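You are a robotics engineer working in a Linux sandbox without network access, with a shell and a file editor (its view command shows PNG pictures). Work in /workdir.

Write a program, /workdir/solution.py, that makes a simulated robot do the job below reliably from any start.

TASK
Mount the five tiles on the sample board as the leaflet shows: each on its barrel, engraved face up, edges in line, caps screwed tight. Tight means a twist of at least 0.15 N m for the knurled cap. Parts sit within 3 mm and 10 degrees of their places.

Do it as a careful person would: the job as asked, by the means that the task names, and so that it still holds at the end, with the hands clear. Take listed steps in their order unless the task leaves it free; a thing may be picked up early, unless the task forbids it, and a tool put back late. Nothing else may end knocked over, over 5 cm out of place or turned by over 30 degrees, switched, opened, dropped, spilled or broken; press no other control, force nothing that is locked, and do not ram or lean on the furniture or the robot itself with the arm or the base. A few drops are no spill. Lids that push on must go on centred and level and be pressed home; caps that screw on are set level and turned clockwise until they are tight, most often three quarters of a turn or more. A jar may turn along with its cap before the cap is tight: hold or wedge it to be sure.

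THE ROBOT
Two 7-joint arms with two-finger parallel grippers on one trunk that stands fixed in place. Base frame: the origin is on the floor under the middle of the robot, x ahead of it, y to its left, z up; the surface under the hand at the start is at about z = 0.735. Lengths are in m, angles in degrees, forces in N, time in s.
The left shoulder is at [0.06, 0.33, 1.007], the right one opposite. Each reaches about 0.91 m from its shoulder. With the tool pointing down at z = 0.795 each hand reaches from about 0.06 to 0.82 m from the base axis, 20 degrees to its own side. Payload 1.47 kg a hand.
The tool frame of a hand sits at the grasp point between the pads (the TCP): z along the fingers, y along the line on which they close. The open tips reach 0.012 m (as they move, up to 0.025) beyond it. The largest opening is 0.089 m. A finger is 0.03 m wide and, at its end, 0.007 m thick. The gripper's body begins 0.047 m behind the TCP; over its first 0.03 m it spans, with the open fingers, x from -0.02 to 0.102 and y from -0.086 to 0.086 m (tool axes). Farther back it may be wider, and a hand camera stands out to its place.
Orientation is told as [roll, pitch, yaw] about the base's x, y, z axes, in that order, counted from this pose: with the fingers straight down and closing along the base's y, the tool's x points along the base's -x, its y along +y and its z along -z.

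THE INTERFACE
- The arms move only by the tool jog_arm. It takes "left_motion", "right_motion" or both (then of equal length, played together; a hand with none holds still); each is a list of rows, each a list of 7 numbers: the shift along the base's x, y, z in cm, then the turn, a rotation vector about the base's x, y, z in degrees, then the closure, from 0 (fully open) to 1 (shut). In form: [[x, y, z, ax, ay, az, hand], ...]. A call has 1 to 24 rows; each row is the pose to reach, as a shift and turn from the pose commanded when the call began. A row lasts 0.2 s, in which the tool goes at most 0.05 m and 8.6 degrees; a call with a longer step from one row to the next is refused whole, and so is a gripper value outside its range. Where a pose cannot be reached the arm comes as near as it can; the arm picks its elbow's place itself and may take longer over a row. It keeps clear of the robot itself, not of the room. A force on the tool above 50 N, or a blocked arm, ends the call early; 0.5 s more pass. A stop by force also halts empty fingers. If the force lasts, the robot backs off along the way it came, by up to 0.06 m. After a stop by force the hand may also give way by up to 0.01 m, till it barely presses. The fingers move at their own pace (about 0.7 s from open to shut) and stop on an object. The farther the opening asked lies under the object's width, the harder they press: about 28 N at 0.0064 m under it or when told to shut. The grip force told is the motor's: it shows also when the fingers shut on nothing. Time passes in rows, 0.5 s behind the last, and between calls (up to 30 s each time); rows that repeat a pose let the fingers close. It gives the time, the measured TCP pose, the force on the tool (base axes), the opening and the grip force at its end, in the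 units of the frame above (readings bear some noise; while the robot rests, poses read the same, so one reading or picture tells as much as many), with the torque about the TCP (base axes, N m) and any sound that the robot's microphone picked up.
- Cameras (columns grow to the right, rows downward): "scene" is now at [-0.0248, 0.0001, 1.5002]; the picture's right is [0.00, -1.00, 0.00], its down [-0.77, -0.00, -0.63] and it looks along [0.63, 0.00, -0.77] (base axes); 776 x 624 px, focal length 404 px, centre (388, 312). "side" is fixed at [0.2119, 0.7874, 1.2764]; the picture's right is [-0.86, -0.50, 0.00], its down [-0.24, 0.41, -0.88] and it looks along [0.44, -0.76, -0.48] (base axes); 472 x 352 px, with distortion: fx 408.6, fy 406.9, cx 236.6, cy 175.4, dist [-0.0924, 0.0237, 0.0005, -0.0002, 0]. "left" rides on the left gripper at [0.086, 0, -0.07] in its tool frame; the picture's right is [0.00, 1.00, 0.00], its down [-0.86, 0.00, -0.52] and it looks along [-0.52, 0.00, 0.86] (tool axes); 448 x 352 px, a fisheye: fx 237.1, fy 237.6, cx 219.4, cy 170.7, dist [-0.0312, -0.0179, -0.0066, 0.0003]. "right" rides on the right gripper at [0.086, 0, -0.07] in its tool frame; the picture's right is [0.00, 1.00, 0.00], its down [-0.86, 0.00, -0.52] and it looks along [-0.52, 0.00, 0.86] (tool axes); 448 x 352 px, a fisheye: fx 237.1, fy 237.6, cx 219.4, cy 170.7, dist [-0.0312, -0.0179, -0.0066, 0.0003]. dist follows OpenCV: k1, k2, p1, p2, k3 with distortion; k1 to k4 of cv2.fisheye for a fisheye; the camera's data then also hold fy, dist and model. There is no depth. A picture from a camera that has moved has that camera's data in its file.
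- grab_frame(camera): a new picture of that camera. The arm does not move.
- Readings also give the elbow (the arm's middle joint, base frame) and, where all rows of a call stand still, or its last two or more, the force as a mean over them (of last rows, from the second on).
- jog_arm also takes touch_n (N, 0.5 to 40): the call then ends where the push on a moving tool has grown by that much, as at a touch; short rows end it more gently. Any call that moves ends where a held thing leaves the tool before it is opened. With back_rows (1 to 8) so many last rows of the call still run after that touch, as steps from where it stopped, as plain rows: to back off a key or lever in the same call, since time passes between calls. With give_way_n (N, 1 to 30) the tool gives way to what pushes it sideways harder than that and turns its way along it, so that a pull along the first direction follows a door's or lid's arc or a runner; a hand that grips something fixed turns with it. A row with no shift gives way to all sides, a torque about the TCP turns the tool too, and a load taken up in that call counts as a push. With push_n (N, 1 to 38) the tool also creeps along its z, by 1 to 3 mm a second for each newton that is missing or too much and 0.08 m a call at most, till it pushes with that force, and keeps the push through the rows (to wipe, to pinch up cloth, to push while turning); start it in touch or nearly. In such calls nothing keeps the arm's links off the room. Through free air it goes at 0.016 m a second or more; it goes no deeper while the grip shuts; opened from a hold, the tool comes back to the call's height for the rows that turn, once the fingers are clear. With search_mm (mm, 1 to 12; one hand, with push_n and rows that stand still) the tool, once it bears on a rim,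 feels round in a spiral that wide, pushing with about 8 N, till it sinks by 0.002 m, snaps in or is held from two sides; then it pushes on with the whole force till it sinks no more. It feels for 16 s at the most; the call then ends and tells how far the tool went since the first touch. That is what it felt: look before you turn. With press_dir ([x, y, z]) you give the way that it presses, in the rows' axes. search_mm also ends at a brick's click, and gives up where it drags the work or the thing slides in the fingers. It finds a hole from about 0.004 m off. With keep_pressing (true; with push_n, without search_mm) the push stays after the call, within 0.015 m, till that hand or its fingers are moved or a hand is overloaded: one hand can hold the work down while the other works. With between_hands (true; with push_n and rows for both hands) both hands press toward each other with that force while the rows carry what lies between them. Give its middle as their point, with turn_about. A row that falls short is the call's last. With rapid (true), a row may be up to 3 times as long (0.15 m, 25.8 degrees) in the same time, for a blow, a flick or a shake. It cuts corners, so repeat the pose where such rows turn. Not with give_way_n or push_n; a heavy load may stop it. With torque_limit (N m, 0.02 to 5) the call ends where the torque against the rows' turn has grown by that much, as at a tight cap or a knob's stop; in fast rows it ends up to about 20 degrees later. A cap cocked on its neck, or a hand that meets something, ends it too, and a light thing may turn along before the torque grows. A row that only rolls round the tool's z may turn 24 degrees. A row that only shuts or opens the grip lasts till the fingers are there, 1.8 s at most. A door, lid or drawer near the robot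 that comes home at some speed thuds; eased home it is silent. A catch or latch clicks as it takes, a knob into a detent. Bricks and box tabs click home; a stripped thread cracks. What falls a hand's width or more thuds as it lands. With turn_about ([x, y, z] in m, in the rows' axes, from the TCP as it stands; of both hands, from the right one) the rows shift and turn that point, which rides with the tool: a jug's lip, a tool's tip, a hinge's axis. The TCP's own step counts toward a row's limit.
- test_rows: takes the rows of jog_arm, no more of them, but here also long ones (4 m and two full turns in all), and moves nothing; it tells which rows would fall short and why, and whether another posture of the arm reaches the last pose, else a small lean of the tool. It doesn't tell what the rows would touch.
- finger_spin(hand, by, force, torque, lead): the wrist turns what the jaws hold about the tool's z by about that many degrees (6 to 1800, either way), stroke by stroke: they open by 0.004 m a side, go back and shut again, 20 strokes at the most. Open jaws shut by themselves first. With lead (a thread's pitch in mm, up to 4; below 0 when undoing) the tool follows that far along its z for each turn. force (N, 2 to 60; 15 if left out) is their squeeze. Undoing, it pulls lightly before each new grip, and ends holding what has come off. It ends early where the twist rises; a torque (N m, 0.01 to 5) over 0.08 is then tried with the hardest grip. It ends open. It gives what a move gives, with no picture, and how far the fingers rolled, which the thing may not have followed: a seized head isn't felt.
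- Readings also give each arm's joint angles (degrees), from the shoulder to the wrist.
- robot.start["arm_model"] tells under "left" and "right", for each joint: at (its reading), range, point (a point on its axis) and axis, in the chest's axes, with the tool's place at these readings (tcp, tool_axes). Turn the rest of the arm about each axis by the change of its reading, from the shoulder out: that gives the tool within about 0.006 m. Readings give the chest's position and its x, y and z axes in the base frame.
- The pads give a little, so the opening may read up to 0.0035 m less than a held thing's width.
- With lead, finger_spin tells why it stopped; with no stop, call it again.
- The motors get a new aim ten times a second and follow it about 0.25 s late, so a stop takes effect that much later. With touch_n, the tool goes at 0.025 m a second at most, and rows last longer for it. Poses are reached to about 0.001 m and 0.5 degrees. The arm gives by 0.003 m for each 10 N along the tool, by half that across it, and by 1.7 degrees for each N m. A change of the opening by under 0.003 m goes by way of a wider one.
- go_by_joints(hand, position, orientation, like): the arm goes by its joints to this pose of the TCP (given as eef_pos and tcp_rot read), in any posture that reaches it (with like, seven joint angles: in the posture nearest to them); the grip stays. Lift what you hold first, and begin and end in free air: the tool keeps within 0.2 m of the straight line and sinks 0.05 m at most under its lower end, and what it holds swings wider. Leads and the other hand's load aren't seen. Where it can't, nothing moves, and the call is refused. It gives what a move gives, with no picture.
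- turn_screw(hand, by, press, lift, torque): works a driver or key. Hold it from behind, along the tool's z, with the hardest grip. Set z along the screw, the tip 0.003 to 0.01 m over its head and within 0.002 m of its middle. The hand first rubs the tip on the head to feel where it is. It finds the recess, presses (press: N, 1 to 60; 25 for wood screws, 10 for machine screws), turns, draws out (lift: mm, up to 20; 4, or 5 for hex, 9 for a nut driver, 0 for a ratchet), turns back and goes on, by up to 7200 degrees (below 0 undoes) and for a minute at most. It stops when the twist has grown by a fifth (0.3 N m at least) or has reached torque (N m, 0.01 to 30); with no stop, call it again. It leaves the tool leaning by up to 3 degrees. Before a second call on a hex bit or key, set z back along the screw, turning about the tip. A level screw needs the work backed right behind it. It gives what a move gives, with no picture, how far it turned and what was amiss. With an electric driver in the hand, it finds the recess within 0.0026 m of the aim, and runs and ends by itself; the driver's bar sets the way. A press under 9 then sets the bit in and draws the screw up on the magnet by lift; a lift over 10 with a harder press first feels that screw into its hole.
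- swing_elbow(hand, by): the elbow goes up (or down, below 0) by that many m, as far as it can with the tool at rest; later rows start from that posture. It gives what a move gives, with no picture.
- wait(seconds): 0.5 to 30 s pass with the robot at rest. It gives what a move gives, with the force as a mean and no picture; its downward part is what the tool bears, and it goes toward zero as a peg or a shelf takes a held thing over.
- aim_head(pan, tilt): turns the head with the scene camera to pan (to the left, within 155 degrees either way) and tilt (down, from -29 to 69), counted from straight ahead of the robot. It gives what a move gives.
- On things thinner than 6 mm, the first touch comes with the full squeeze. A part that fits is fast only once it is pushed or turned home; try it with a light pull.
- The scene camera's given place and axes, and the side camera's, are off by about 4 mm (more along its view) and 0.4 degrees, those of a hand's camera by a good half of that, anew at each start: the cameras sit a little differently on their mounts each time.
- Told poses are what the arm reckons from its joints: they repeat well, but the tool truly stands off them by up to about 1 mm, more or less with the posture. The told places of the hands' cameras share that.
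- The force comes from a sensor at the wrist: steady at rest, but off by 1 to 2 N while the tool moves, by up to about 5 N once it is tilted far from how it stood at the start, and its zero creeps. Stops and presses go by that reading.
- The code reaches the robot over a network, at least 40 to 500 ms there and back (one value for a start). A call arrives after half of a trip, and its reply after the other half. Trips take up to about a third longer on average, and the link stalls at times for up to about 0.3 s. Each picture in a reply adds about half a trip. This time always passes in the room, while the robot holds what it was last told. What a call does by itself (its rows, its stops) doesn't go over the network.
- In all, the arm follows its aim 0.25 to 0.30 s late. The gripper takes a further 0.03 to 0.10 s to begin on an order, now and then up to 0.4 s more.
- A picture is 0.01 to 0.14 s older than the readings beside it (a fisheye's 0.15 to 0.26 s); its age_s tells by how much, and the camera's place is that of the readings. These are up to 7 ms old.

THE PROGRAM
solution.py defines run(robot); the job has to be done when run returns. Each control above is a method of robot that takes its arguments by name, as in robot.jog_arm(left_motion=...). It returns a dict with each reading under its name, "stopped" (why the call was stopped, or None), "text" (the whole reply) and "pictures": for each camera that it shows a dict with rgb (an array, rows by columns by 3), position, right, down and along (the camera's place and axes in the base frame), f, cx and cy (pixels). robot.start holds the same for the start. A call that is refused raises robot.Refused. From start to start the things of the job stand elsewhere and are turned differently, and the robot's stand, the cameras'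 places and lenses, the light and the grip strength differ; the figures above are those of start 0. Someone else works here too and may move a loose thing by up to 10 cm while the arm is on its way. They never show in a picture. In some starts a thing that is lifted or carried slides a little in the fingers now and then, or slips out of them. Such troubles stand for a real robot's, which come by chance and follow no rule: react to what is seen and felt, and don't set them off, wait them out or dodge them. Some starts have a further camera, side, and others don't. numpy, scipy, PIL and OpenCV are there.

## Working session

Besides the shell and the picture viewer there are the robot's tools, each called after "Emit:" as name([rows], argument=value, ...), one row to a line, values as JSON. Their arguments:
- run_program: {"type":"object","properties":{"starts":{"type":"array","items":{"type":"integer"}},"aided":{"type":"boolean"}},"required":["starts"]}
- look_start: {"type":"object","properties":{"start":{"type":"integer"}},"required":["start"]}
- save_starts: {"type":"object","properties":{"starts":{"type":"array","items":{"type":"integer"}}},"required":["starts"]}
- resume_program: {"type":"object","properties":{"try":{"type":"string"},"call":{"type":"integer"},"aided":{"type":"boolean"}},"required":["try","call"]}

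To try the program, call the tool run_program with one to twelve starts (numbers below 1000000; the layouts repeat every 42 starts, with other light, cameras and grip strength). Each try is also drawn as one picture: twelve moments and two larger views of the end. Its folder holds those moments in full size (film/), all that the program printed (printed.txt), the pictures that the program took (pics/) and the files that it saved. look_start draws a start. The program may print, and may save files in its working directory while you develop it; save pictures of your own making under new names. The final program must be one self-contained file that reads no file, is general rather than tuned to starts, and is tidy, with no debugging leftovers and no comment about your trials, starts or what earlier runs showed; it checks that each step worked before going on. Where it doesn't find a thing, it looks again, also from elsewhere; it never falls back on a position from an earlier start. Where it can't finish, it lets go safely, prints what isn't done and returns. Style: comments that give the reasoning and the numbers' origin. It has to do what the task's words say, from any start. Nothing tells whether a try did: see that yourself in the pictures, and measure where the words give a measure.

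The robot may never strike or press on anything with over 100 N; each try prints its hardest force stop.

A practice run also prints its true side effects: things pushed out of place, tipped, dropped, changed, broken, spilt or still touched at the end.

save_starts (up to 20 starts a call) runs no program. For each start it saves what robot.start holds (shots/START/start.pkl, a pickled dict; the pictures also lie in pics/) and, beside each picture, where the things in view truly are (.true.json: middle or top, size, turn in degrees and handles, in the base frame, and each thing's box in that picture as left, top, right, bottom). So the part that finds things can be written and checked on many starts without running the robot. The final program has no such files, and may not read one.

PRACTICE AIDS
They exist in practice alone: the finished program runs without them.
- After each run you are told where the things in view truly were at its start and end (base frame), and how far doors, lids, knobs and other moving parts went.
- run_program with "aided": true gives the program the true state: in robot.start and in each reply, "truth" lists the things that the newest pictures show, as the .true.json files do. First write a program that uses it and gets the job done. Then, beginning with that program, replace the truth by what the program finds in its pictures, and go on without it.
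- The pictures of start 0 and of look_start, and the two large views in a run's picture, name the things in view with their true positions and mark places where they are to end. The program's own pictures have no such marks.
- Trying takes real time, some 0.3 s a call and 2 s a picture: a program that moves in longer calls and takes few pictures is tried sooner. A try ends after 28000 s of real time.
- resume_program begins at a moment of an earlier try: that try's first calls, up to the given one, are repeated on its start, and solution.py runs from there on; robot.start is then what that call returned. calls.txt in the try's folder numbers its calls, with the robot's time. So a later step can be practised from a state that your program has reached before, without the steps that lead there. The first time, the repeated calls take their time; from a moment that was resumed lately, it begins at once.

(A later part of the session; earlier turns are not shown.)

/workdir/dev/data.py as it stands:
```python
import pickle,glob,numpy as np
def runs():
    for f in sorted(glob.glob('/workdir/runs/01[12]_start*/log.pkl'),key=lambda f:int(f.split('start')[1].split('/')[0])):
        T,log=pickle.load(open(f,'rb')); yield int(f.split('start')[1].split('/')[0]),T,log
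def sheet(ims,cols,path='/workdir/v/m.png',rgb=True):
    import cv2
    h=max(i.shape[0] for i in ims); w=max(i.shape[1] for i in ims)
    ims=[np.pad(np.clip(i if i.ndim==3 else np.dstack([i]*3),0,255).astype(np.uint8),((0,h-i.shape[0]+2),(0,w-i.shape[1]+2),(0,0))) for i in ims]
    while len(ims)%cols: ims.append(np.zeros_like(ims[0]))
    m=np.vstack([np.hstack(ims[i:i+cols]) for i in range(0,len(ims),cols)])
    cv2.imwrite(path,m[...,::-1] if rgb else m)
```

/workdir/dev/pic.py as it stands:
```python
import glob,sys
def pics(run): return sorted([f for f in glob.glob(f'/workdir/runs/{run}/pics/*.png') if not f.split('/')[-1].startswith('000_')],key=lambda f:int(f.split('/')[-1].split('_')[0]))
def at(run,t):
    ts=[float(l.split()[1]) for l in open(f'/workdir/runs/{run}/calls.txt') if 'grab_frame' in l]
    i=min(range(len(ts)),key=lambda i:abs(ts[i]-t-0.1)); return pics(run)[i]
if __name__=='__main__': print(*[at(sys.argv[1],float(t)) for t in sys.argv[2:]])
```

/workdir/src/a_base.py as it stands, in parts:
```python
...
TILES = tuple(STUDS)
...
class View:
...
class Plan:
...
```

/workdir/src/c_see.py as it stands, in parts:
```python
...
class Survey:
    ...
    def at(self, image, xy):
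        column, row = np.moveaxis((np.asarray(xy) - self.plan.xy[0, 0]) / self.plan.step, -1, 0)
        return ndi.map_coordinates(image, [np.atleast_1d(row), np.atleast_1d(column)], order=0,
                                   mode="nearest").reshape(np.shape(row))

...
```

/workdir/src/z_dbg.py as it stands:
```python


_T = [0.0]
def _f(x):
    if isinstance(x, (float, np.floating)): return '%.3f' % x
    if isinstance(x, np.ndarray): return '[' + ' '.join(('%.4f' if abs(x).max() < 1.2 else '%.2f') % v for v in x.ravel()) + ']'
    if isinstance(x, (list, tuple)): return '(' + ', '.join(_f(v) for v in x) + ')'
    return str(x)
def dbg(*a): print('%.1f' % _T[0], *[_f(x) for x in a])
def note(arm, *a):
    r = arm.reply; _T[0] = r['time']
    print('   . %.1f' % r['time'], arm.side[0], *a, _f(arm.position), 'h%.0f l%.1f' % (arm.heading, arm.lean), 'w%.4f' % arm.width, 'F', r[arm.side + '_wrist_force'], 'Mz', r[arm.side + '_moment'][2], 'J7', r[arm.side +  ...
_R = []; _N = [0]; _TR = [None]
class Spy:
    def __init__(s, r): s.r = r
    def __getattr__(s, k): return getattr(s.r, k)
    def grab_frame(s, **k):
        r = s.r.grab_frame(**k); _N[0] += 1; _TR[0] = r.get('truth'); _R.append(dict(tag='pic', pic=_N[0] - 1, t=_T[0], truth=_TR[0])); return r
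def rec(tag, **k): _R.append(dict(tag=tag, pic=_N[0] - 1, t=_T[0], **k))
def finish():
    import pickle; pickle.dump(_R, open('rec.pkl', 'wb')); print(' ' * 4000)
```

```bash
cd /workdir; grep -h 'DROPPED' runs/019_start*/printed.txt | sort -k2,3 | cut -c9-200; grep -h 'setback\|Error' runs/019_start*/printed.txt | sort | uniq -c
```

```text
beige t 0.16 at [0.667 0.023 0.84 ] onboard 0.050 -> ([0.682, 0.011, 0.739], 0, [0.735, 0.743], 'dist 0.019', 'board 0.066')
beige t 0.27 at [ 0.682 -0.17   0.84 ] onboard 0.140 -> ([0.674, -0.153, 0.739], 0, [0.735, 0.743], 'dist 0.018', 'board 0.124')
beige t 0.77 at [0.493 0.199 0.844] onboard -0.059 -> ([0.519, 0.176, 0.753], 0, [0.749, 0.757], 'dist 0.034', 'board -0.052')
beige t 0.99 at [0.562 0.137 0.861] onboard -0.040 -> ([0.56, 0.118, 0.753], 0, [0.749, 0.757], 'dist 0.019', 'board -0.036')
black t 0.16 at [ 0.701 -0.133  0.84 ] onboard 0.043 -> ([0.708, -0.147, 0.739], 0, [0.735, 0.743], 'dist 0.016', 'board 0.057')
black t 0.63 at [ 0.408 -0.027  0.836] onboard 0.019 -> ([0.402, -0.024, 0.748], 18, [0.733, 0.764], 'dist 0.007', 'board 0.014')
black t 0.69 at [ 0.53  -0.071  0.851] onboard 0.008 -> ([0.527, -0.085, 0.747], 15, [0.734, 0.759], 'dist 0.015', 'board 0.023')
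black t 0.81 at [0.565 0.007 0.849] onboard -0.027 -> ([0.554, -0.012, 0.753], 0, [0.749, 0.757], 'dist 0.022', 'board -0.009')
black t 0.98 at [ 0.493 -0.044  0.852] onboard -0.032 -> ([0.496, -0.073, 0.753], 0, [0.749, 0.757], 'dist 0.029', 'board -0.003')
black t 1.00 at [0.522 0.024 0.852] onboard -0.040 -> ([0.507, -0.008, 0.753], 0, [0.749, 0.757], 'dist 0.035', 'board -0.008')
black t 1.00 at [0.626 0.02  0.84 ] onboard -0.032 -> ([0.62, 0.018, 0.761], 16, [0.748, 0.775], 'dist 0.006', 'board -0.030')
cap t 0.03 at [ 0.566 -0.085  0.836] onboard 0.064 -> ([0.648, -0.386, 0.007], 0, [0.0, 0.014], 'dist 0.312', 'board 0.358')
cap t 0.03 at [0.631 0.461 0.836] onboard 0.062 -> ([0.696, 0.195, 0.742], 180, [0.735, 0.749], 'dist 0.274', 'board 0.126')
cap t 0.17 at [0.646 0.232 0.837] onboard 0.043 -> ([0.654, 0.251, 0.742], 0, [0.735, 0.749], 'dist 0.021', 'board 0.056')
cap t 0.19 at [0.687 0.253 0.841] onboard 0.039 -> ([0.712, 0.248, 0.742], 0, [0.735, 0.749], 'dist 0.026', 'board 0.063')
cap t 0.20 at [ 0.484 -0.175  0.838] onboard 0.151 -> ([0.493, -0.173, 0.742], 0, [0.735, 0.749], 'dist 0.009', 'board 0.150')
cap t 0.27 at [ 0.407 -0.08   0.838] onboard 0.075 -> ([0.421, -0.069, 0.746], 90, [0.731, 0.761], 'dist 0.018', 'board 0.060')
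cap t 0.27 at [0.544 0.027 0.839] onboard 0.046 -> ([0.558, -0.073, 0.742], 180, [0.735, 0.749], 'dist 0.101', 'board 0.032')
cap t 0.35 at [0.522 0.413 0.844] onboard 0.092 -> ([0.521, 0.249, 0.742], 180, [0.735, 0.749], 'dist 0.164', 'board 0.050')
cap t 0.40 at [0.59  0.107 0.841] onboard 0.020 -> ([0.695, 0.015, 0.746], 90, [0.732, 0.76], 'dist 0.139', 'board 0.124')
cap t 0.43 at [0.486 0.133 0.836] onboard 0.094 -> ([0.497, 0.135, 0.75], 0, [0.743, 0.757], 'dist 0.011', 'board 0.083')
cap t 0.44 at [ 0.394 -0.004  0.837] onboard -0.007 -> ([0.399, -0.088, 0.742], 180, [0.735, 0.749], 'dist 0.084', 'board 0.074')
cap t 0.48 at [ 0.647 -0.073  0.841] onboard 0.060 -> ([0.648, -0.079, 0.742], 0, [0.735, 0.749], 'dist 0.006', 'board 0.066')
cap t 0.53 at [ 0.336 -0.071  0.839] onboard 0.040 -> ([0.45, -0.224, 0.746], 90, [0.732, 0.76], 'dist 0.191', 'board 0.219')
cap t 0.60 at [0.485 0.258 0.849] onboard -0.006 -> ([0.473, 0.295, 0.746], 90, [0.731, 0.761], 'dist 0.039', 'board 0.031')
cap t 0.73 at [0.49  0.107 0.837] onboard -0.011 -> ([0.399, 0.201, 0.746], 90, [0.731, 0.761], 'dist 0.131', 'board 0.079')
cap t 0.80 at [0.558 0.135 0.853] onboard -0.059 -> ([0.559, 0.134, 0.756], 0, [0.749, 0.763], 'dist 0.002', 'board -0.058')
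cap t 0.87 at [0.506 0.246 0.857] onboard -0.028 -> ([0.498, 0.257, 0.756], 0, [0.749, 0.763], 'dist 0.014', 'board -0.020')
cap t 0.93 at [0.579 0.185 0.84 ] onboard -0.061 -> ([0.579, 0.195, 0.756], 0, [0.749, 0.763], 'dist 0.010', 'board -0.062')
cap t 0.95 at [ 0.623 -0.056  0.856] onboard -0.033 -> ([0.62, -0.102, 0.746], 139, [0.731, 0.762], 'dist 0.046', 'board 0.012')
cap t 0.96 at [0.644 0.209 0.863] onboard -0.041 -> ([0.639, 0.214, 0.76], 45, [0.744, 0.776], 'dist 0.007', 'board -0.036')
cap t 1.00 at [ 0.487 -0.031  0.839] onboard -0.039 -> ([0.459, -0.033, 0.756], 180, [0.749, 0.763], 'dist 0.028', 'board -0.011')
cap t 1.00 at [0.482 0.094 0.844] onboard -0.043 -> ([0.473, 0.1, 0.778], 0, [0.771, 0.785], 'dist 0.011', 'board -0.035')
cap t 1.00 at [0.507 0.376 0.846] onboard -0.045 -> ([0.45, 0.388, 0.756], 0, [0.749, 0.763], 'dist 0.058', 'board -0.016')
cap t 1.00 at [0.541 0.277 0.858] onboard -0.045 -> ([0.437, 0.345, 0.742], 180, [0.735, 0.749], 'dist 0.124', 'board 0.061')
red t 0.21 at [0.62  0.295 0.837] onboard 0.050 -> ([0.624, 0.295, 0.739], 0, [0.735, 0.743], 'dist 0.004', 'board 0.054')
red t 0.28 at [0.587 0.365 0.838] onboard 0.086 -> ([0.591, 0.389, 0.739], 0, [0.735, 0.743], 'dist 0.025', 'board 0.111')
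red t 0.37 at [0.688 0.339 0.84 ] onboard 0.048 -> ([0.684, 0.335, 0.739], 0, [0.735, 0.743], 'dist 0.006', 'board 0.043')
red t 0.49 at [0.583 0.295 0.839] onboard 0.023 -> ([0.602, 0.307, 0.739], 0, [0.735, 0.743], 'dist 0.023', 'board 0.042')
red t 0.89 at [0.529 0.126 0.852] onboard -0.042 -> ([0.532, 0.142, 0.758], 12, [0.746, 0.771], 'dist 0.016', 'board -0.028')
red t 1.00 at [0.666 0.225 0.857] onboard -0.043 -> ([0.626, 0.223, 0.753], 180, [0.749, 0.757], 'dist 0.040', 'board -0.053')
short barrel t 0.02 at [ 0.446 -0.242  0.836] onboard 0.256 -> ([0.447, -0.24, 0.742], 0, [0.735, 0.749], 'dist 0.002', 'board 0.255')
short barrel t 0.12 at [0.461 0.069 0.838] onboard 0.067 -> ([0.448, 0.061, 0.742], 0, [0.735, 0.749], 'dist 0.015', 'board 0.081')
short barrel t 0.75 at [0.47  0.253 0.84 ] onboard -0.009 -> ([0.47, 0.251, 0.756], 0, [0.749, 0.763], 'dist 0.002', 'board -0.012')
short barrel t 0.82 at [ 0.545 -0.168  0.841] onboard -0.002 -> ([0.535, -0.199, 0.742], 0, [0.735, 0.749], 'dist 0.033', 'board 0.030')
short barrel t 0.91 at [0.537 0.123 0.857] onboard -0.057 -> ([0.536, 0.135, 0.756], 0, [0.749, 0.763], 'dist 0.012', 'board -0.055')
short barrel t 1.00 at [0.339 0.079 0.854] onboard -0.034 -> ([0.339, 0.078, 0.756], 0, [0.749, 0.763], 'dist 0.001', 'board -0.034')
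short barrel t 1.00 at [0.503 0.132 0.863] onboard -0.031 -> ([0.504, 0.131, 0.756], 0, [0.749, 0.763], 'dist 0.001', 'board -0.032')
short barrel t 1.00 at [0.563 0.276 0.842] onboard -0.045 -> ([0.535, 0.278, 0.756], 180, [0.749, 0.763], 'dist 0.028', 'board -0.025')
short barrel t 1.00 at [0.576 0.027 0.847] onboard -0.043 -> ([0.576, 0.027, 0.756], 0, [0.749, 0.763], 'dist 0.001', 'board -0.043')
short barrel t 1.00 at [0.587 0.123 0.837] onboard -0.044 -> ([0.586, 0.123, 0.756], 0, [0.749, 0.763], 'dist 0.001', 'board -0.043')
short barrel t 1.00 at [0.641 0.206 0.851] onboard -0.045 -> ([0.618, 0.21, 0.756], 180, [0.749, 0.763], 'dist 0.023', 'board -0.025')
tall barrel t 0.18 at [0.491 0.413 0.84 ] onboard 0.098 -> ([0.509, 0.381, 0.747], 90, [0.735, 0.759], 'dist 0.037', 'board 0.064')
tall barrel t 0.20 at [0.411 0.029 0.841] onboard 0.070 -> ([0.444, 0.056, 0.747], 90, [0.73, 0.764], 'dist 0.043', 'board 0.035')
tall barrel t 0.29 at [ 0.562 -0.148  0.843] onboard 0.058 -> ([0.593, -0.127, 0.747], 90, [0.732, 0.762], 'dist 0.037', 'board 0.038')
tall barrel t 0.35 at [0.494 0.307 0.839] onboard 0.042 -> ([0.564, 0.292, 0.749], 180, [0.735, 0.763], 'dist 0.072', 'board 0.022')
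tall barrel t 0.48 at [0.663 0.392 0.845] onboard 0.059 -> ([0.672, 0.413, 0.749], 0, [0.735, 0.763], 'dist 0.023', 'board 0.080')
tall barrel t 0.50 at [0.629 0.235 0.849] onboard 0.029 -> ([0.648, 0.26, 0.749], 0, [0.735, 0.763], 'dist 0.031', 'board 0.050')
tall barrel t 0.55 at [0.451 0.095 0.836] onboard -0.013 -> ([0.399, 0.074, 0.747], 90, [0.734, 0.76], 'dist 0.056', 'board 0.040')
tall barrel t 0.61 at [0.659 0.228 0.84 ] onboard -0.043 -> ([0.657, 0.256, 0.763], 0, [0.749, 0.777], 'dist 0.028', 'board -0.026')
tall barrel t 0.70 at [0.557 0.078 0.853] onboard -0.033 -> ([0.558, 0.073, 0.763], 0, [0.749, 0.777], 'dist 0.005', 'board -0.034')
tall barrel t 0.91 at [0.617 0.078 0.862] onboard -0.047 -> ([0.628, 0.064, 0.763], 0, [0.749, 0.777], 'dist 0.018', 'board -0.037')
tall barrel t 0.97 at [0.678 0.17  0.836] onboard -0.065 -> ([0.691, 0.177, 0.763], 0, [0.749, 0.777], 'dist 0.014', 'board -0.058')
tall barrel t 1.00 at [0.473 0.189 0.861] onboard -0.038 -> ([0.477, 0.189, 0.763], 0, [0.749, 0.777], 'dist 0.004', 'board -0.043')
teal t 0.27 at [0.418 0.204 0.841] onboard 0.064 -> ([0.415, 0.2, 0.739], 0, [0.735, 0.743], 'dist 0.005', 'board 0.061')
teal t 0.27 at [0.477 0.562 0.844] onboard 0.141 -> ([0.474, 0.54, 0.739], 0, [0.735, 0.743], 'dist 0.022', 'board 0.119')
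teal t 0.32 at [0.402 0.099 0.844] onboard 0.036 -> ([0.408, 0.096, 0.749], 23, [0.73, 0.768], 'dist 0.007', 'board 0.031')
teal t 0.34 at [0.563 0.136 0.843] onboard 0.028 -> ([0.556, 0.144, 0.739], 0, [0.735, 0.743], 'dist 0.011', 'board 0.035')
teal t 0.85 at [0.539 0.149 0.86 ] onboard -0.056 -> ([0.528, 0.182, 0.753], 0, [0.749, 0.757], 'dist 0.035', 'board -0.043')
teal t 0.91 at [0.563 0.097 0.862] onboard -0.052 -> ([0.561, 0.085, 0.761], 18, [0.745, 0.777], 'dist 0.012', 'board -0.054')
teal t 1.00 at [0.619 0.095 0.846] onboard -0.044 -> ([0.578, 0.084, 0.759], 168, [0.747, 0.772], 'dist 0.042', 'board -0.051')
white t 0.30 at [0.518 0.169 0.837] onboard 0.059 -> ([0.492, 0.147, 0.739], 0, [0.735, 0.743], 'dist 0.034', 'board 0.087')
white t 0.30 at [0.635 0.374 0.841] onboard 0.017 -> ([0.639, 0.404, 0.739], 0, [0.735, 0.743], 'dist 0.030', 'board 0.047')
white t 0.73 at [0.527 0.317 0.847] onboard 0.013 -> ([0.532, 0.335, 0.739], 0, [0.735, 0.743], 'dist 0.019', 'board 0.031')
white t 0.77 at [0.654 0.252 0.852] onboard 0.001 -> ([0.655, 0.271, 0.747], 17, [0.731, 0.762], 'dist 0.019', 'board 0.021')
white t 0.88 at [0.566 0.274 0.837] onboard -0.047 -> ([0.603, 0.269, 0.753], 0, [0.749, 0.757], 'dist 0.037', 'board -0.044')
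white t 1.00 at [0.462 0.231 0.861] onboard -0.031 -> ([0.45, 0.232, 0.762], 19, [0.744, 0.779], 'dist 0.012', 'board -0.023')
white t 1.00 at [0.581 0.128 0.836] onboard -0.048 -> ([0.568, 0.164, 0.753], 0, [0.749, 0.757], 'dist 0.038', 'board -0.017')
      3 AttributeError: 'NoneType' object has no attribute 'at'
      1 setback no beige is to be seen
      1 setback no tall barrel is to be seen
      1 setback the beige has slipped out of the fingers
      3 setback the fingers did not close on the short barrel
      1 setback the fingers did not close on the white
      8 setback the left arm fell short
      1 setback the short barrel has slipped out of the fingers
      8 setback2 the left arm fell short
```

```bash
cd /workdir; grep -B6 -A3 'short barrel has slipped' runs/019_start*/printed.txt | cut -c1-260; grep -h 'look.*0.49' runs/019_start140/printed.txt | cut -c1-200; python3 - <<'E'
import sys,cv2; sys.path.insert(0,'dev'); from pic import at; from data import sheet
fs=[at('019_start140',134.2),at('019_start140',136.1),at('019_start142',261.4),at('019_start142',233.5)]; print(fs)
sheet([cv2.imread(f) for f in fs],2,rgb=False)
E
```

```text
runs/019_start143/printed.txt-44.2 look None [0.6393 0.0948] -> (cap, [5.63 -0.56]) ((black, [0.6674 0.0004]), (tall barrel, [0.7088 0.2123]))
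runs/019_start143/printed.txt-47.0 look None [0.4995 -0.0548] -> (short barrel, [3.26 -4.97]) ((cap, [0.5786 -0.0567]), (short barrel, [0.5588 -0.1574]))
runs/019_start143/printed.txt-49.1 look short barrel [0.5028 -0.0598] -> (short barrel, [-0.2119 0.4092]) ((cap, [0.5784 -0.0563]), (short barrel, [0.5585 -0.1571]))
runs/019_start143/printed.txt-49.1 pick left short barrel gap 0.030 swing 0.000 lean 0
runs/019_start143/printed.txt-54.9 held short barrel offset [0.22 -0.00 26.60] shift [-1.1940 0.0577] score 0.919 agree 0.938 48 grown -0.010 w 0.023
runs/019_start143/printed.txt-56.6 held short barrel offset [0.22 -0.00 26.60] shift [-0.5620 -0.0092] score 0.827 agree 0.917 48 grown -0.035 w 0.023
runs/019_start143/printed.txt:setback the short barrel has slipped out of the fingers
runs/019_start143/printed.txt-61.2 DROP short barrel [0.4638 0.1360] ()
runs/019_start143/printed.txt-76.2 calib left [0.50 0.25 90.15] [0.78 -0.07 0.53 -2.25 -1.29 -0.78] 519 1.000
runs/019_start143/printed.txt-76.2 stock [0.50 0.25 90.15] [0.78 0.16 -11.37] ((beige, [0.6480 -0.1400]), (black, [0.6640 0.0040]), (red, [0.8140 0.4340]), (white, [0.5060 0.4860]), (teal, [0.4860 0.6560]), (None, [0.5527 -0.1493]), (None, [0.4700 -0.2615]), (
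40.0 look None [0.4959 0.0099] -> (tall barrel, [-6.39 0.48]) ((cap, [0.4578 -0.0860]))
74.5 look cap [0.4578 -0.0860] -> (cap, [0.87 -1.48]) ((tall barrel, [0.4900 0.0110]))
136.1 look tall barrel [0.4299 0.1059] -> (tall barrel, [1.96 0.46]) ((tall barrel, [0.4917 0.0096]))
['/workdir/runs/019_start140/pics/111_right.png', '/workdir/runs/019_start140/pics/113_right.png', '/workdir/runs/019_start142/pics/202_left.png', '/workdir/runs/019_start142/pics/183_left.png']
```

View /workdir/v/m.png

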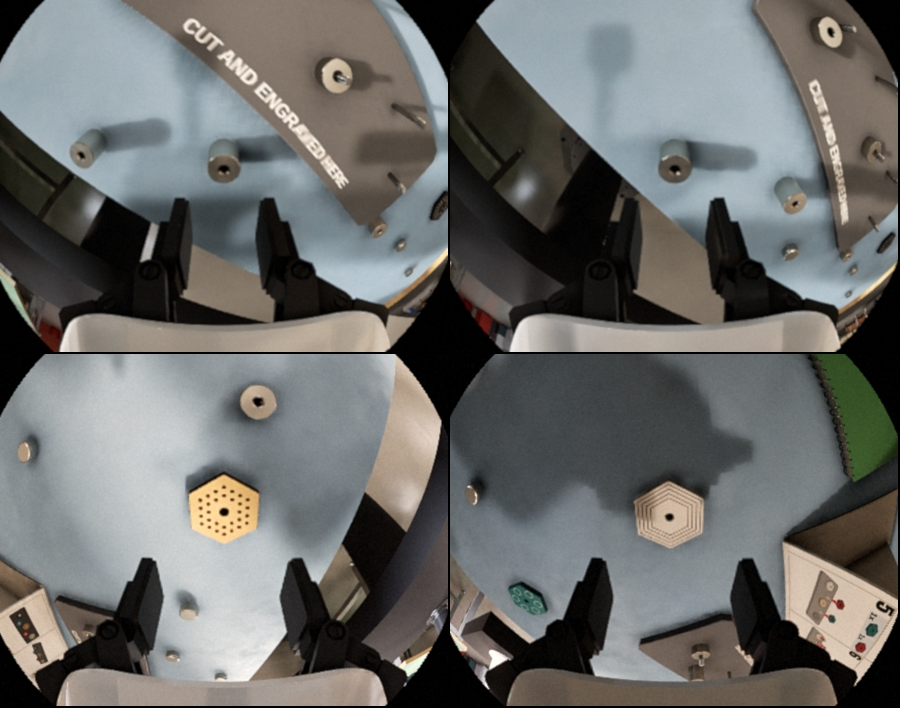

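```bash
cd /workdir; cat > dev/ds.py <<'E'
import pickle,glob,sys,json,cv2,numpy as np
sys.path.insert(0,'/workdir/dev'); sys.path.insert(0,'/workdir')
from data import sheet
from pic import pics
def load(f):
    d=json.load(open(f[:-4]+'.json')); d['rgb']=cv2.imread(f)[...,::-1].copy(); return d
def records(pattern,tags):
    for f in sorted(glob.glob(f'/workdir/runs/{pattern}/rec.pkl')):
        run=f.split('/')[-2]; R=pickle.load(open(f,'rb')); P=pics(run); T={r['pic']:r['truth'] for r in R if r['tag']=='pic'}
        for r in R:
            if r['tag'] in tags: yield dict(r,run=run,file=P[r['pic']],all=T[r['pic']])
def strays():
    G={}
    for r in records('019_start*',('stray',)): G.setdefault((r['run'],r['n']),[]).append(r)
    return list(G.values())
E
cat src/[a-d]_*.py src/z_dbg.py > lib.py; python3 - <<'E'
import sys; sys.path.insert(0,'dev'); from ds import *
from lib import *
G=strays(); print(len(G)); print(load(G[0][0]['file']).keys())
ims=[]
for g in G:
    t=g[0]['truth']
    if t['tilt']<5: continue
    if g[0]['kind'] in TILES: continue
    for r in (g+g)[:3]:
        v=View(load(r['file']),r['fix']); p=Plan(v,t['centre'][:2],0.035,0.0005,t['centre'][2]); im=np.ascontiguousarray(p.rgb[::-1].astype(np.uint8))
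        cv2.putText(im,'%s %d'%(r['kind'][:5],t['tilt']),(2,12),0,0.4,(255,255,0),1); ims.append(im)
sheet(ims,9)
E
```

```text
66
dict_keys(['position', 'right', 'down', 'along', 'f', 'cx', 'cy', 'fy', 'dist', 'model', 'age_s', 'rgb'])
```

View /workdir/v/m.png

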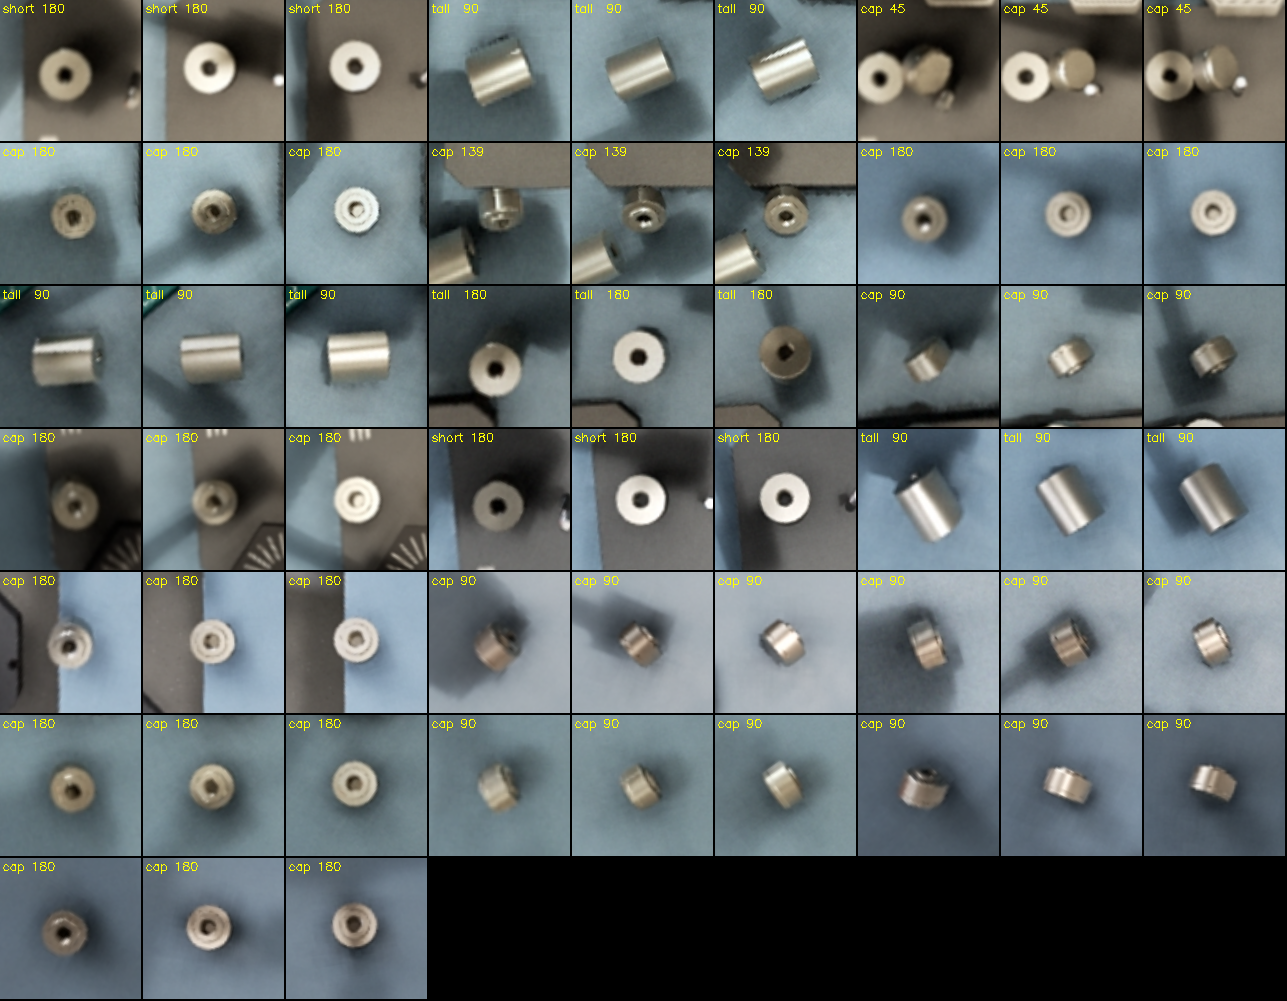

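```bash
cd /workdir; python3 - <<'E'
import sys; sys.path.insert(0,'dev'); from ds import *
from lib import *
G=strays()
ims=[]
for g in G:
    t=g[0]['truth']
    if g[0]['kind'] not in TILES: continue
    for r in ((g+g)[:3] if t['tilt']>5 else g[:1]):
        v=View(load(r['file']),r['fix']); p=Plan(v,t['centre'][:2],0.045,0.00065,t['centre'][2]+.004); im=np.ascontiguousarray(p.rgb[::-1].astype(np.uint8))
        cv2.putText(im,'%s %d'%(r['kind'][:5],t['tilt']),(2,12),0,0.4,(255,255,0),1); ims.append(im)
sheet(ims,9)
E
```

```text
(no output)
```

View /workdir/v/m.png

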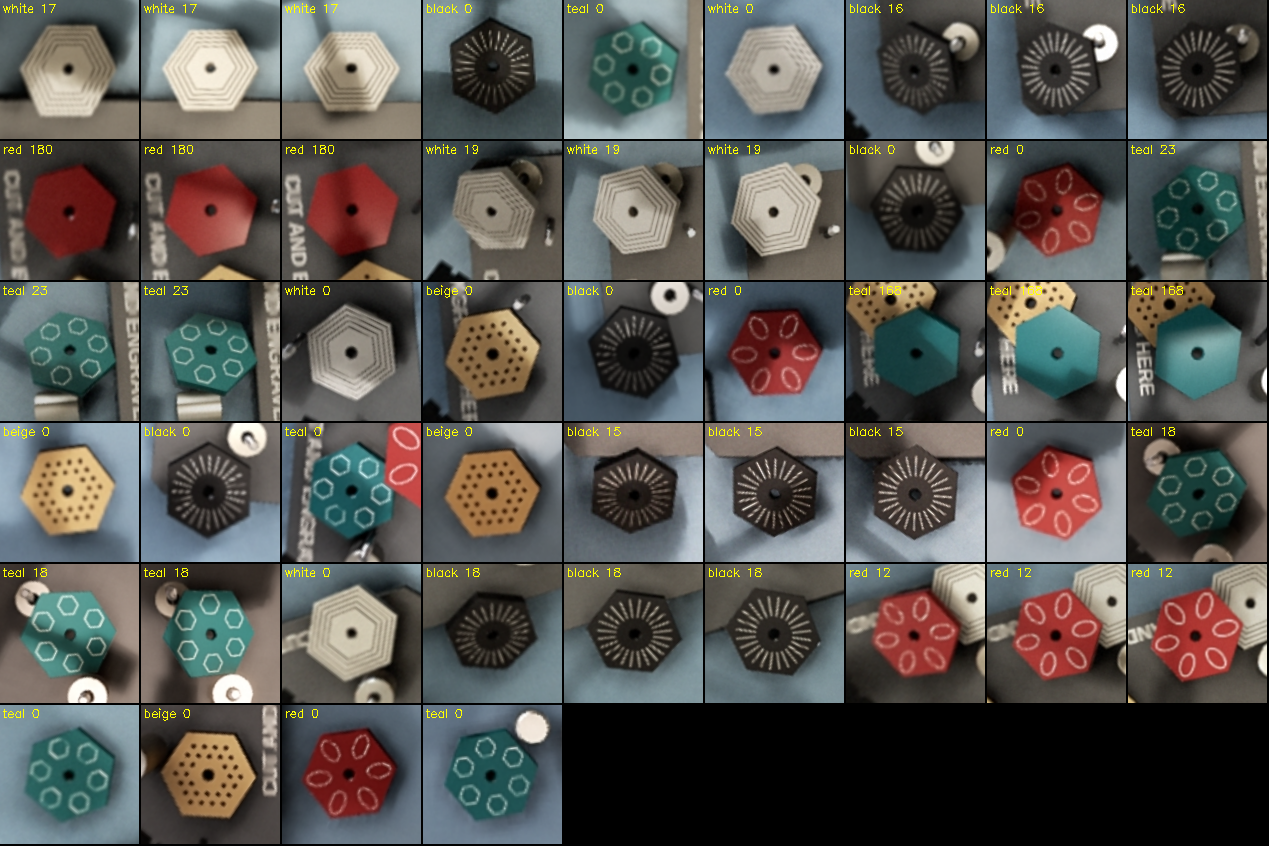

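```bash
cd /workdir; wc -l src/* dev/*.py; cat build.sh; cat src/a_base.py src/b_fit.py
```

```text
  144 src/a_base.py
   69 src/b_fit.py
  166 src/c_see.py
  159 src/d_arm.py
  475 src/e_job.py
   21 src/z_dbg.py
    7 dev/crop.py
   11 dev/data.py
   45 dev/dropexp.py
   15 dev/ds.py
   20 dev/e1.py
   24 dev/e2.py
   54 dev/e3.py
   21 dev/e4.py
   29 dev/e5.py
   35 dev/e6.py
   14 dev/held.py
   32 dev/lib0.py
   33 dev/lib1.py
   11 dev/mont.py
    6 dev/pic.py
   10 dev/t1.py
   15 dev/t2.py
   20 dev/t3.py
   18 dev/t4.py
   30 dev/t5.py
   20 dev/t6.py
   12 dev/t7.py
   27 dev/t8.py
   24 dev/t9.py
   67 dev/vis0.py
 1634 total
cd /workdir; cat src/[a-e]_*.py src/z_dbg.py > solution.py; python3 -m py_compile solution.py
import cv2
import numpy as np
from scipy import ndimage as ndi
from scipy.optimize import least_squares
from scipy.spatial.transform import Rotation

TABLE = 0.735
BOARD_TOP = TABLE + 0.014
BOARD_HALF = np.array([0.170, 0.068])
STUDS = {"white": (-0.1247, -0.009), "beige": (0.0, -0.009), "black": (0.1247, -0.009),
         "red": (-0.06235, 0.027), "teal": (0.06235, 0.027)}
TILES = tuple(STUDS)


def wrap(angle, period=360.0):
    return (angle + period / 2) % period - period / 2


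def direction(angle):
    a = np.radians(angle)
    return np.stack([np.cos(a), np.sin(a)], -1)


def turned(points, angle):
    c, s = direction(angle)
    return np.asarray(points, float) @ np.array([[c, s], [-s, c]])


def placed(points, pose):
    """Points of a thing's own frame in the base frame; pose is x, y, yaw."""
    return turned(points, pose[2]) + np.asarray(pose[:2])


def at_height(xy, z):
    xy = np.asarray(xy, float)
    return np.concatenate([xy, np.broadcast_to(z, xy.shape[:-1])[..., None]], -1)


def norm(v):
    return np.linalg.norm(v, axis=-1)


def polygon_outline(sides, step):
    """Points and outward normals along sides given as (normal angle, distance, half length)."""
    points, normals = [], []
    for angle, distance, half in sides:
        for t in np.linspace(-half, half, int(2 * half / step) + 1):
            points.append(turned([distance, t], angle))
            normals.append(direction(angle))
    return np.array(points), np.array(normals)


def circle_outline(radius):
    normals = direction(np.arange(0, 360, 7.5))
    return radius * normals, normals


BOARD_OUTLINE = polygon_outline([(0, 0.170, 0.054), (180, 0.170, 0.054),
                                 (90, 0.068, 0.156), (270, 0.068, 0.156)], 0.004)
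TILE_OUTLINE = polygon_outline([(a, 0.027, 0.013) for a in range(30, 360, 60)], 0.002)


class View:
    def __init__(self, picture, fix=np.zeros(6)):
        self.rgb = np.asarray(picture["rgb"], np.float32)
        u, _, vt = np.linalg.svd(np.column_stack([picture[k] for k in ("right", "down", "along")]))
        self.told_axes, self.told_place = u @ vt, np.array(picture["position"], float)
        self.focal = np.array([picture["f"], picture.get("fy", picture["f"])])
        self.centre = np.array([picture["cx"], picture["cy"]])
        self.fisheye = picture["dist"] if picture.get("model") == "fisheye" else None
        self.usable = np.zeros(self.rgb.shape[:2], np.float32)
        self.usable[3:-3, 3:-3] = 1
        if self.fisheye is not None:
            rows, columns = np.indices(self.usable.shape)
            self.usable[(rows > 295) | (np.hypot(columns - self.centre[0], rows - self.centre[1]) > 220)] = 0
        self.correct(fix)

    def correct(self, fix):
        self.place = self.told_place + self.told_axes @ fix[:3]
        self.axes = self.told_axes @ Rotation.from_rotvec(fix[3:]).as_matrix()

    def project(self, points):
        q = (np.asarray(points) - self.place) @ self.axes
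        if self.fisheye is None:
            return q[..., :2] / np.maximum(q[..., 2:], 1e-3) * self.focal + self.centre
        r = norm(q[..., :2]) + 1e-12
        t = np.minimum(np.arctan2(r, q[..., 2]), 1.4)
        bent = t * np.polyval([*self.fisheye[::-1], 1], t * t)
        return q[..., :2] * (bent / r)[..., None] * self.focal + self.centre

    def sample(self, points):
        return self.pixels(self.project(points))

    def pixels(self, uv):
        flat = uv.astype(np.float32).reshape(-1, uv.shape[-2], 2)
        rgb, usable = (cv2.remap(image, flat[..., 0], flat[..., 1], cv2.INTER_LINEAR)
                       for image in (self.rgb, self.usable))
        return rgb.reshape(*uv.shape[:-1], 3), usable.reshape(uv.shape[:-1]) > 0.99

    def hide(self, points):
        hull = cv2.convexHull(np.round(self.project(points)).astype(np.int32))
        cv2.fillConvexPoly(self.usable, hull, 0)


def shades(rgb):
    """Brightness, warmth (red over blue) and greenness, as logarithms."""
    r, g, b = np.moveaxis(np.log(rgb + 8), -1, 0)
    return np.stack([(r + g + b) / 3, r - b, g - (r + b) / 2], -1)


class Plan:
    def __init__(self, view, centre, half, step, z, blur=1.0):
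        self.step = step
        n = np.round(np.broadcast_to(half, 2) / step).astype(int)
        self.xy = np.stack(np.meshgrid(*[centre[i] + step * np.arange(-n[i], n[i] + 1) for i in (0, 1)]), -1)
        self.rgb, self.usable = view.sample(at_height(self.xy, z))
        self.shades = shades(self.rgb)
        smooth = cv2.GaussianBlur(self.shades * np.float32([0.7, 1, 1]), (0, 0), blur)
        gy, gx = np.gradient(smooth, axis=(0, 1))
        power = (gx * gx + gy * gy).sum(-1)
        inner = ndi.binary_erosion(self.usable, iterations=3)
        floor = 8 * np.median(power[inner]) + 1e-4 if inner.any() else 1
        self.edges = [(e.sum(-1) * inner / (power + floor)).astype(np.float32)
                      for e in (gx * gx - gy * gy, 2 * gx * gy)]

    def match(self, outline, yaws=(0,)):
        best = np.full(self.usable.shape, -1, np.float32)
        best_yaw = np.zeros(self.usable.shape)
        n = int(norm(outline[0]).max() / self.step) + 2
        for yaw in yaws:
            points, normals = turned(outline[0], yaw), turned(outline[1], yaw)
            column, row = (np.round(points / self.step).astype(int) + n).T
            score = 0
            for edges, weight in zip(self.edges, (normals[:, 0] ** 2 - normals[:, 1] ** 2, 2 * normals.prod(1))):
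                kernel = np.zeros((2 * n + 1, 2 * n + 1), np.float32)
                np.add.at(kernel, (row, column), weight / len(points))
                score = score + cv2.filter2D(edges, -1, kernel, borderType=cv2.BORDER_CONSTANT)
            best_yaw[score > best] = yaw
            best = np.maximum(best, score)
        return best, best_yaw

    def peaks(self, score, least, apart):
        top = (score >= least) & (score == ndi.maximum_filter(score, 2 * int(apart / self.step) + 1))
        return sorted(zip(*np.nonzero(top)), key=lambda i: -score[i])


def find_edges(view, points, normals, reach, to_table):
    """The strongest colour step within `reach` of each outline point, across the outline."""
    pixels = view.project(points)
    along = view.project(points + at_height(turned(normals, 90) * 1e-3, 0)) - pixels
    along /= norm(along)[:, None] + 1e-9
    across = turned(along, 90)
    per_mm = np.sum((view.project(points + at_height(normals * 1e-3, 0)) - pixels) * across, 1)
    across *= np.sign(per_mm)[:, None]
    width = np.clip(abs(per_mm) * reach * 1e3, 1.5, 14)
    s = np.arange(-width.max() - 3, width.max() + 3, 0.25)
    lines = pixels[:, None] + s[:, None] * across[:, None]
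    samples = [view.pixels(lines + k * along[:, None]) for k in (-1, 0, 1)]
    profile, usable = sum(rgb for rgb, _ in samples) / 3, samples[1][1]
    slope = ndi.gaussian_filter1d(profile, 2.5, axis=1, order=1)
    if to_table and usable[:, 0].any():
        inside = profile[usable[:, 0], 0] + 1
        slope = 3 * (slope[..., 2] - np.median(inside[:, 2] / inside[:, 0]) * slope[..., 0])
    else:
        slope = norm(slope)
    top = (slope == ndi.maximum_filter1d(slope, 3, axis=1)) & (abs(s) <= width[:, None])
    best = np.argmax(slope * top * (1 - 0.5 * (s / width[:, None]) ** 2), 1).clip(8, len(s) - 9)
    each = np.arange(len(points))
    before, peak, after = (slope[each, best + k] for k in (-1, 0, 1))
    offset = s[best] + 0.125 * (before - after) / np.minimum(before - 2 * peak + after, -1e-6)
    seen = usable[each, np.argmin(abs(s))] & usable[each, best - 8] & usable[each, best + 8]
    return pixels + offset[:, None] * across, across, seen, seen & top[each, best] & (peak > 0.5)


class Fit:
    """An outline laid onto the edges in one or more views."""

    def __init__(self, views, outline, pose, z, reaches, spread, board=False):
        self.outline, self.z = outline, z
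        spread = np.r_[spread, np.zeros(11 - len(spread))]
        free = spread > 0
        first = np.r_[pose, np.zeros(8)]
        state = first.copy()
        step = np.zeros(free.sum())

        def misfits(step):
            state[free] = first[free] + step * spread[free]
            found = []
            for view, (pixels, across, _, good) in zip(views, edges):
                if free[5]:
                    view.correct(state[5:])
                found.append(np.sum((view.project(self.points(state)[good]) - pixels[good]) * across[good], 1))
            return np.concatenate(found)

        for reach in reaches:
            points, normals = self.points(state), turned(outline[1], state[2])
            edges = [find_edges(view, points, normals, reach, board) for view in views]
            if board:
                for view, (_, _, seen, good) in zip(views, edges):
                    away = np.sum((points - view.place)[:, :2] * normals, 1) > 0
                    seen &= away
                    good &= away
            soft = 400 * reach
            result = least_squares(lambda step: np.r_[soft * np.arctan(misfits(step) / soft), step], step)
            step = result.x
            off = misfits(step)
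        self.pose, self.grown, self.raised, self.fix = state[:3], state[3], state[4], state[5:]
        self.seen = sum(e[2].sum() for e in edges)
        self.agree = np.sum(abs(off) < 0.8) / max(self.seen, 1)
        self.doubt = np.sqrt(np.diag(np.linalg.inv(result.jac.T @ result.jac))[:2]) * spread[:2]

    def points(self, state):
        return at_height(placed(self.outline[0] + state[3] * self.outline[1], state), self.z + state[4])
```

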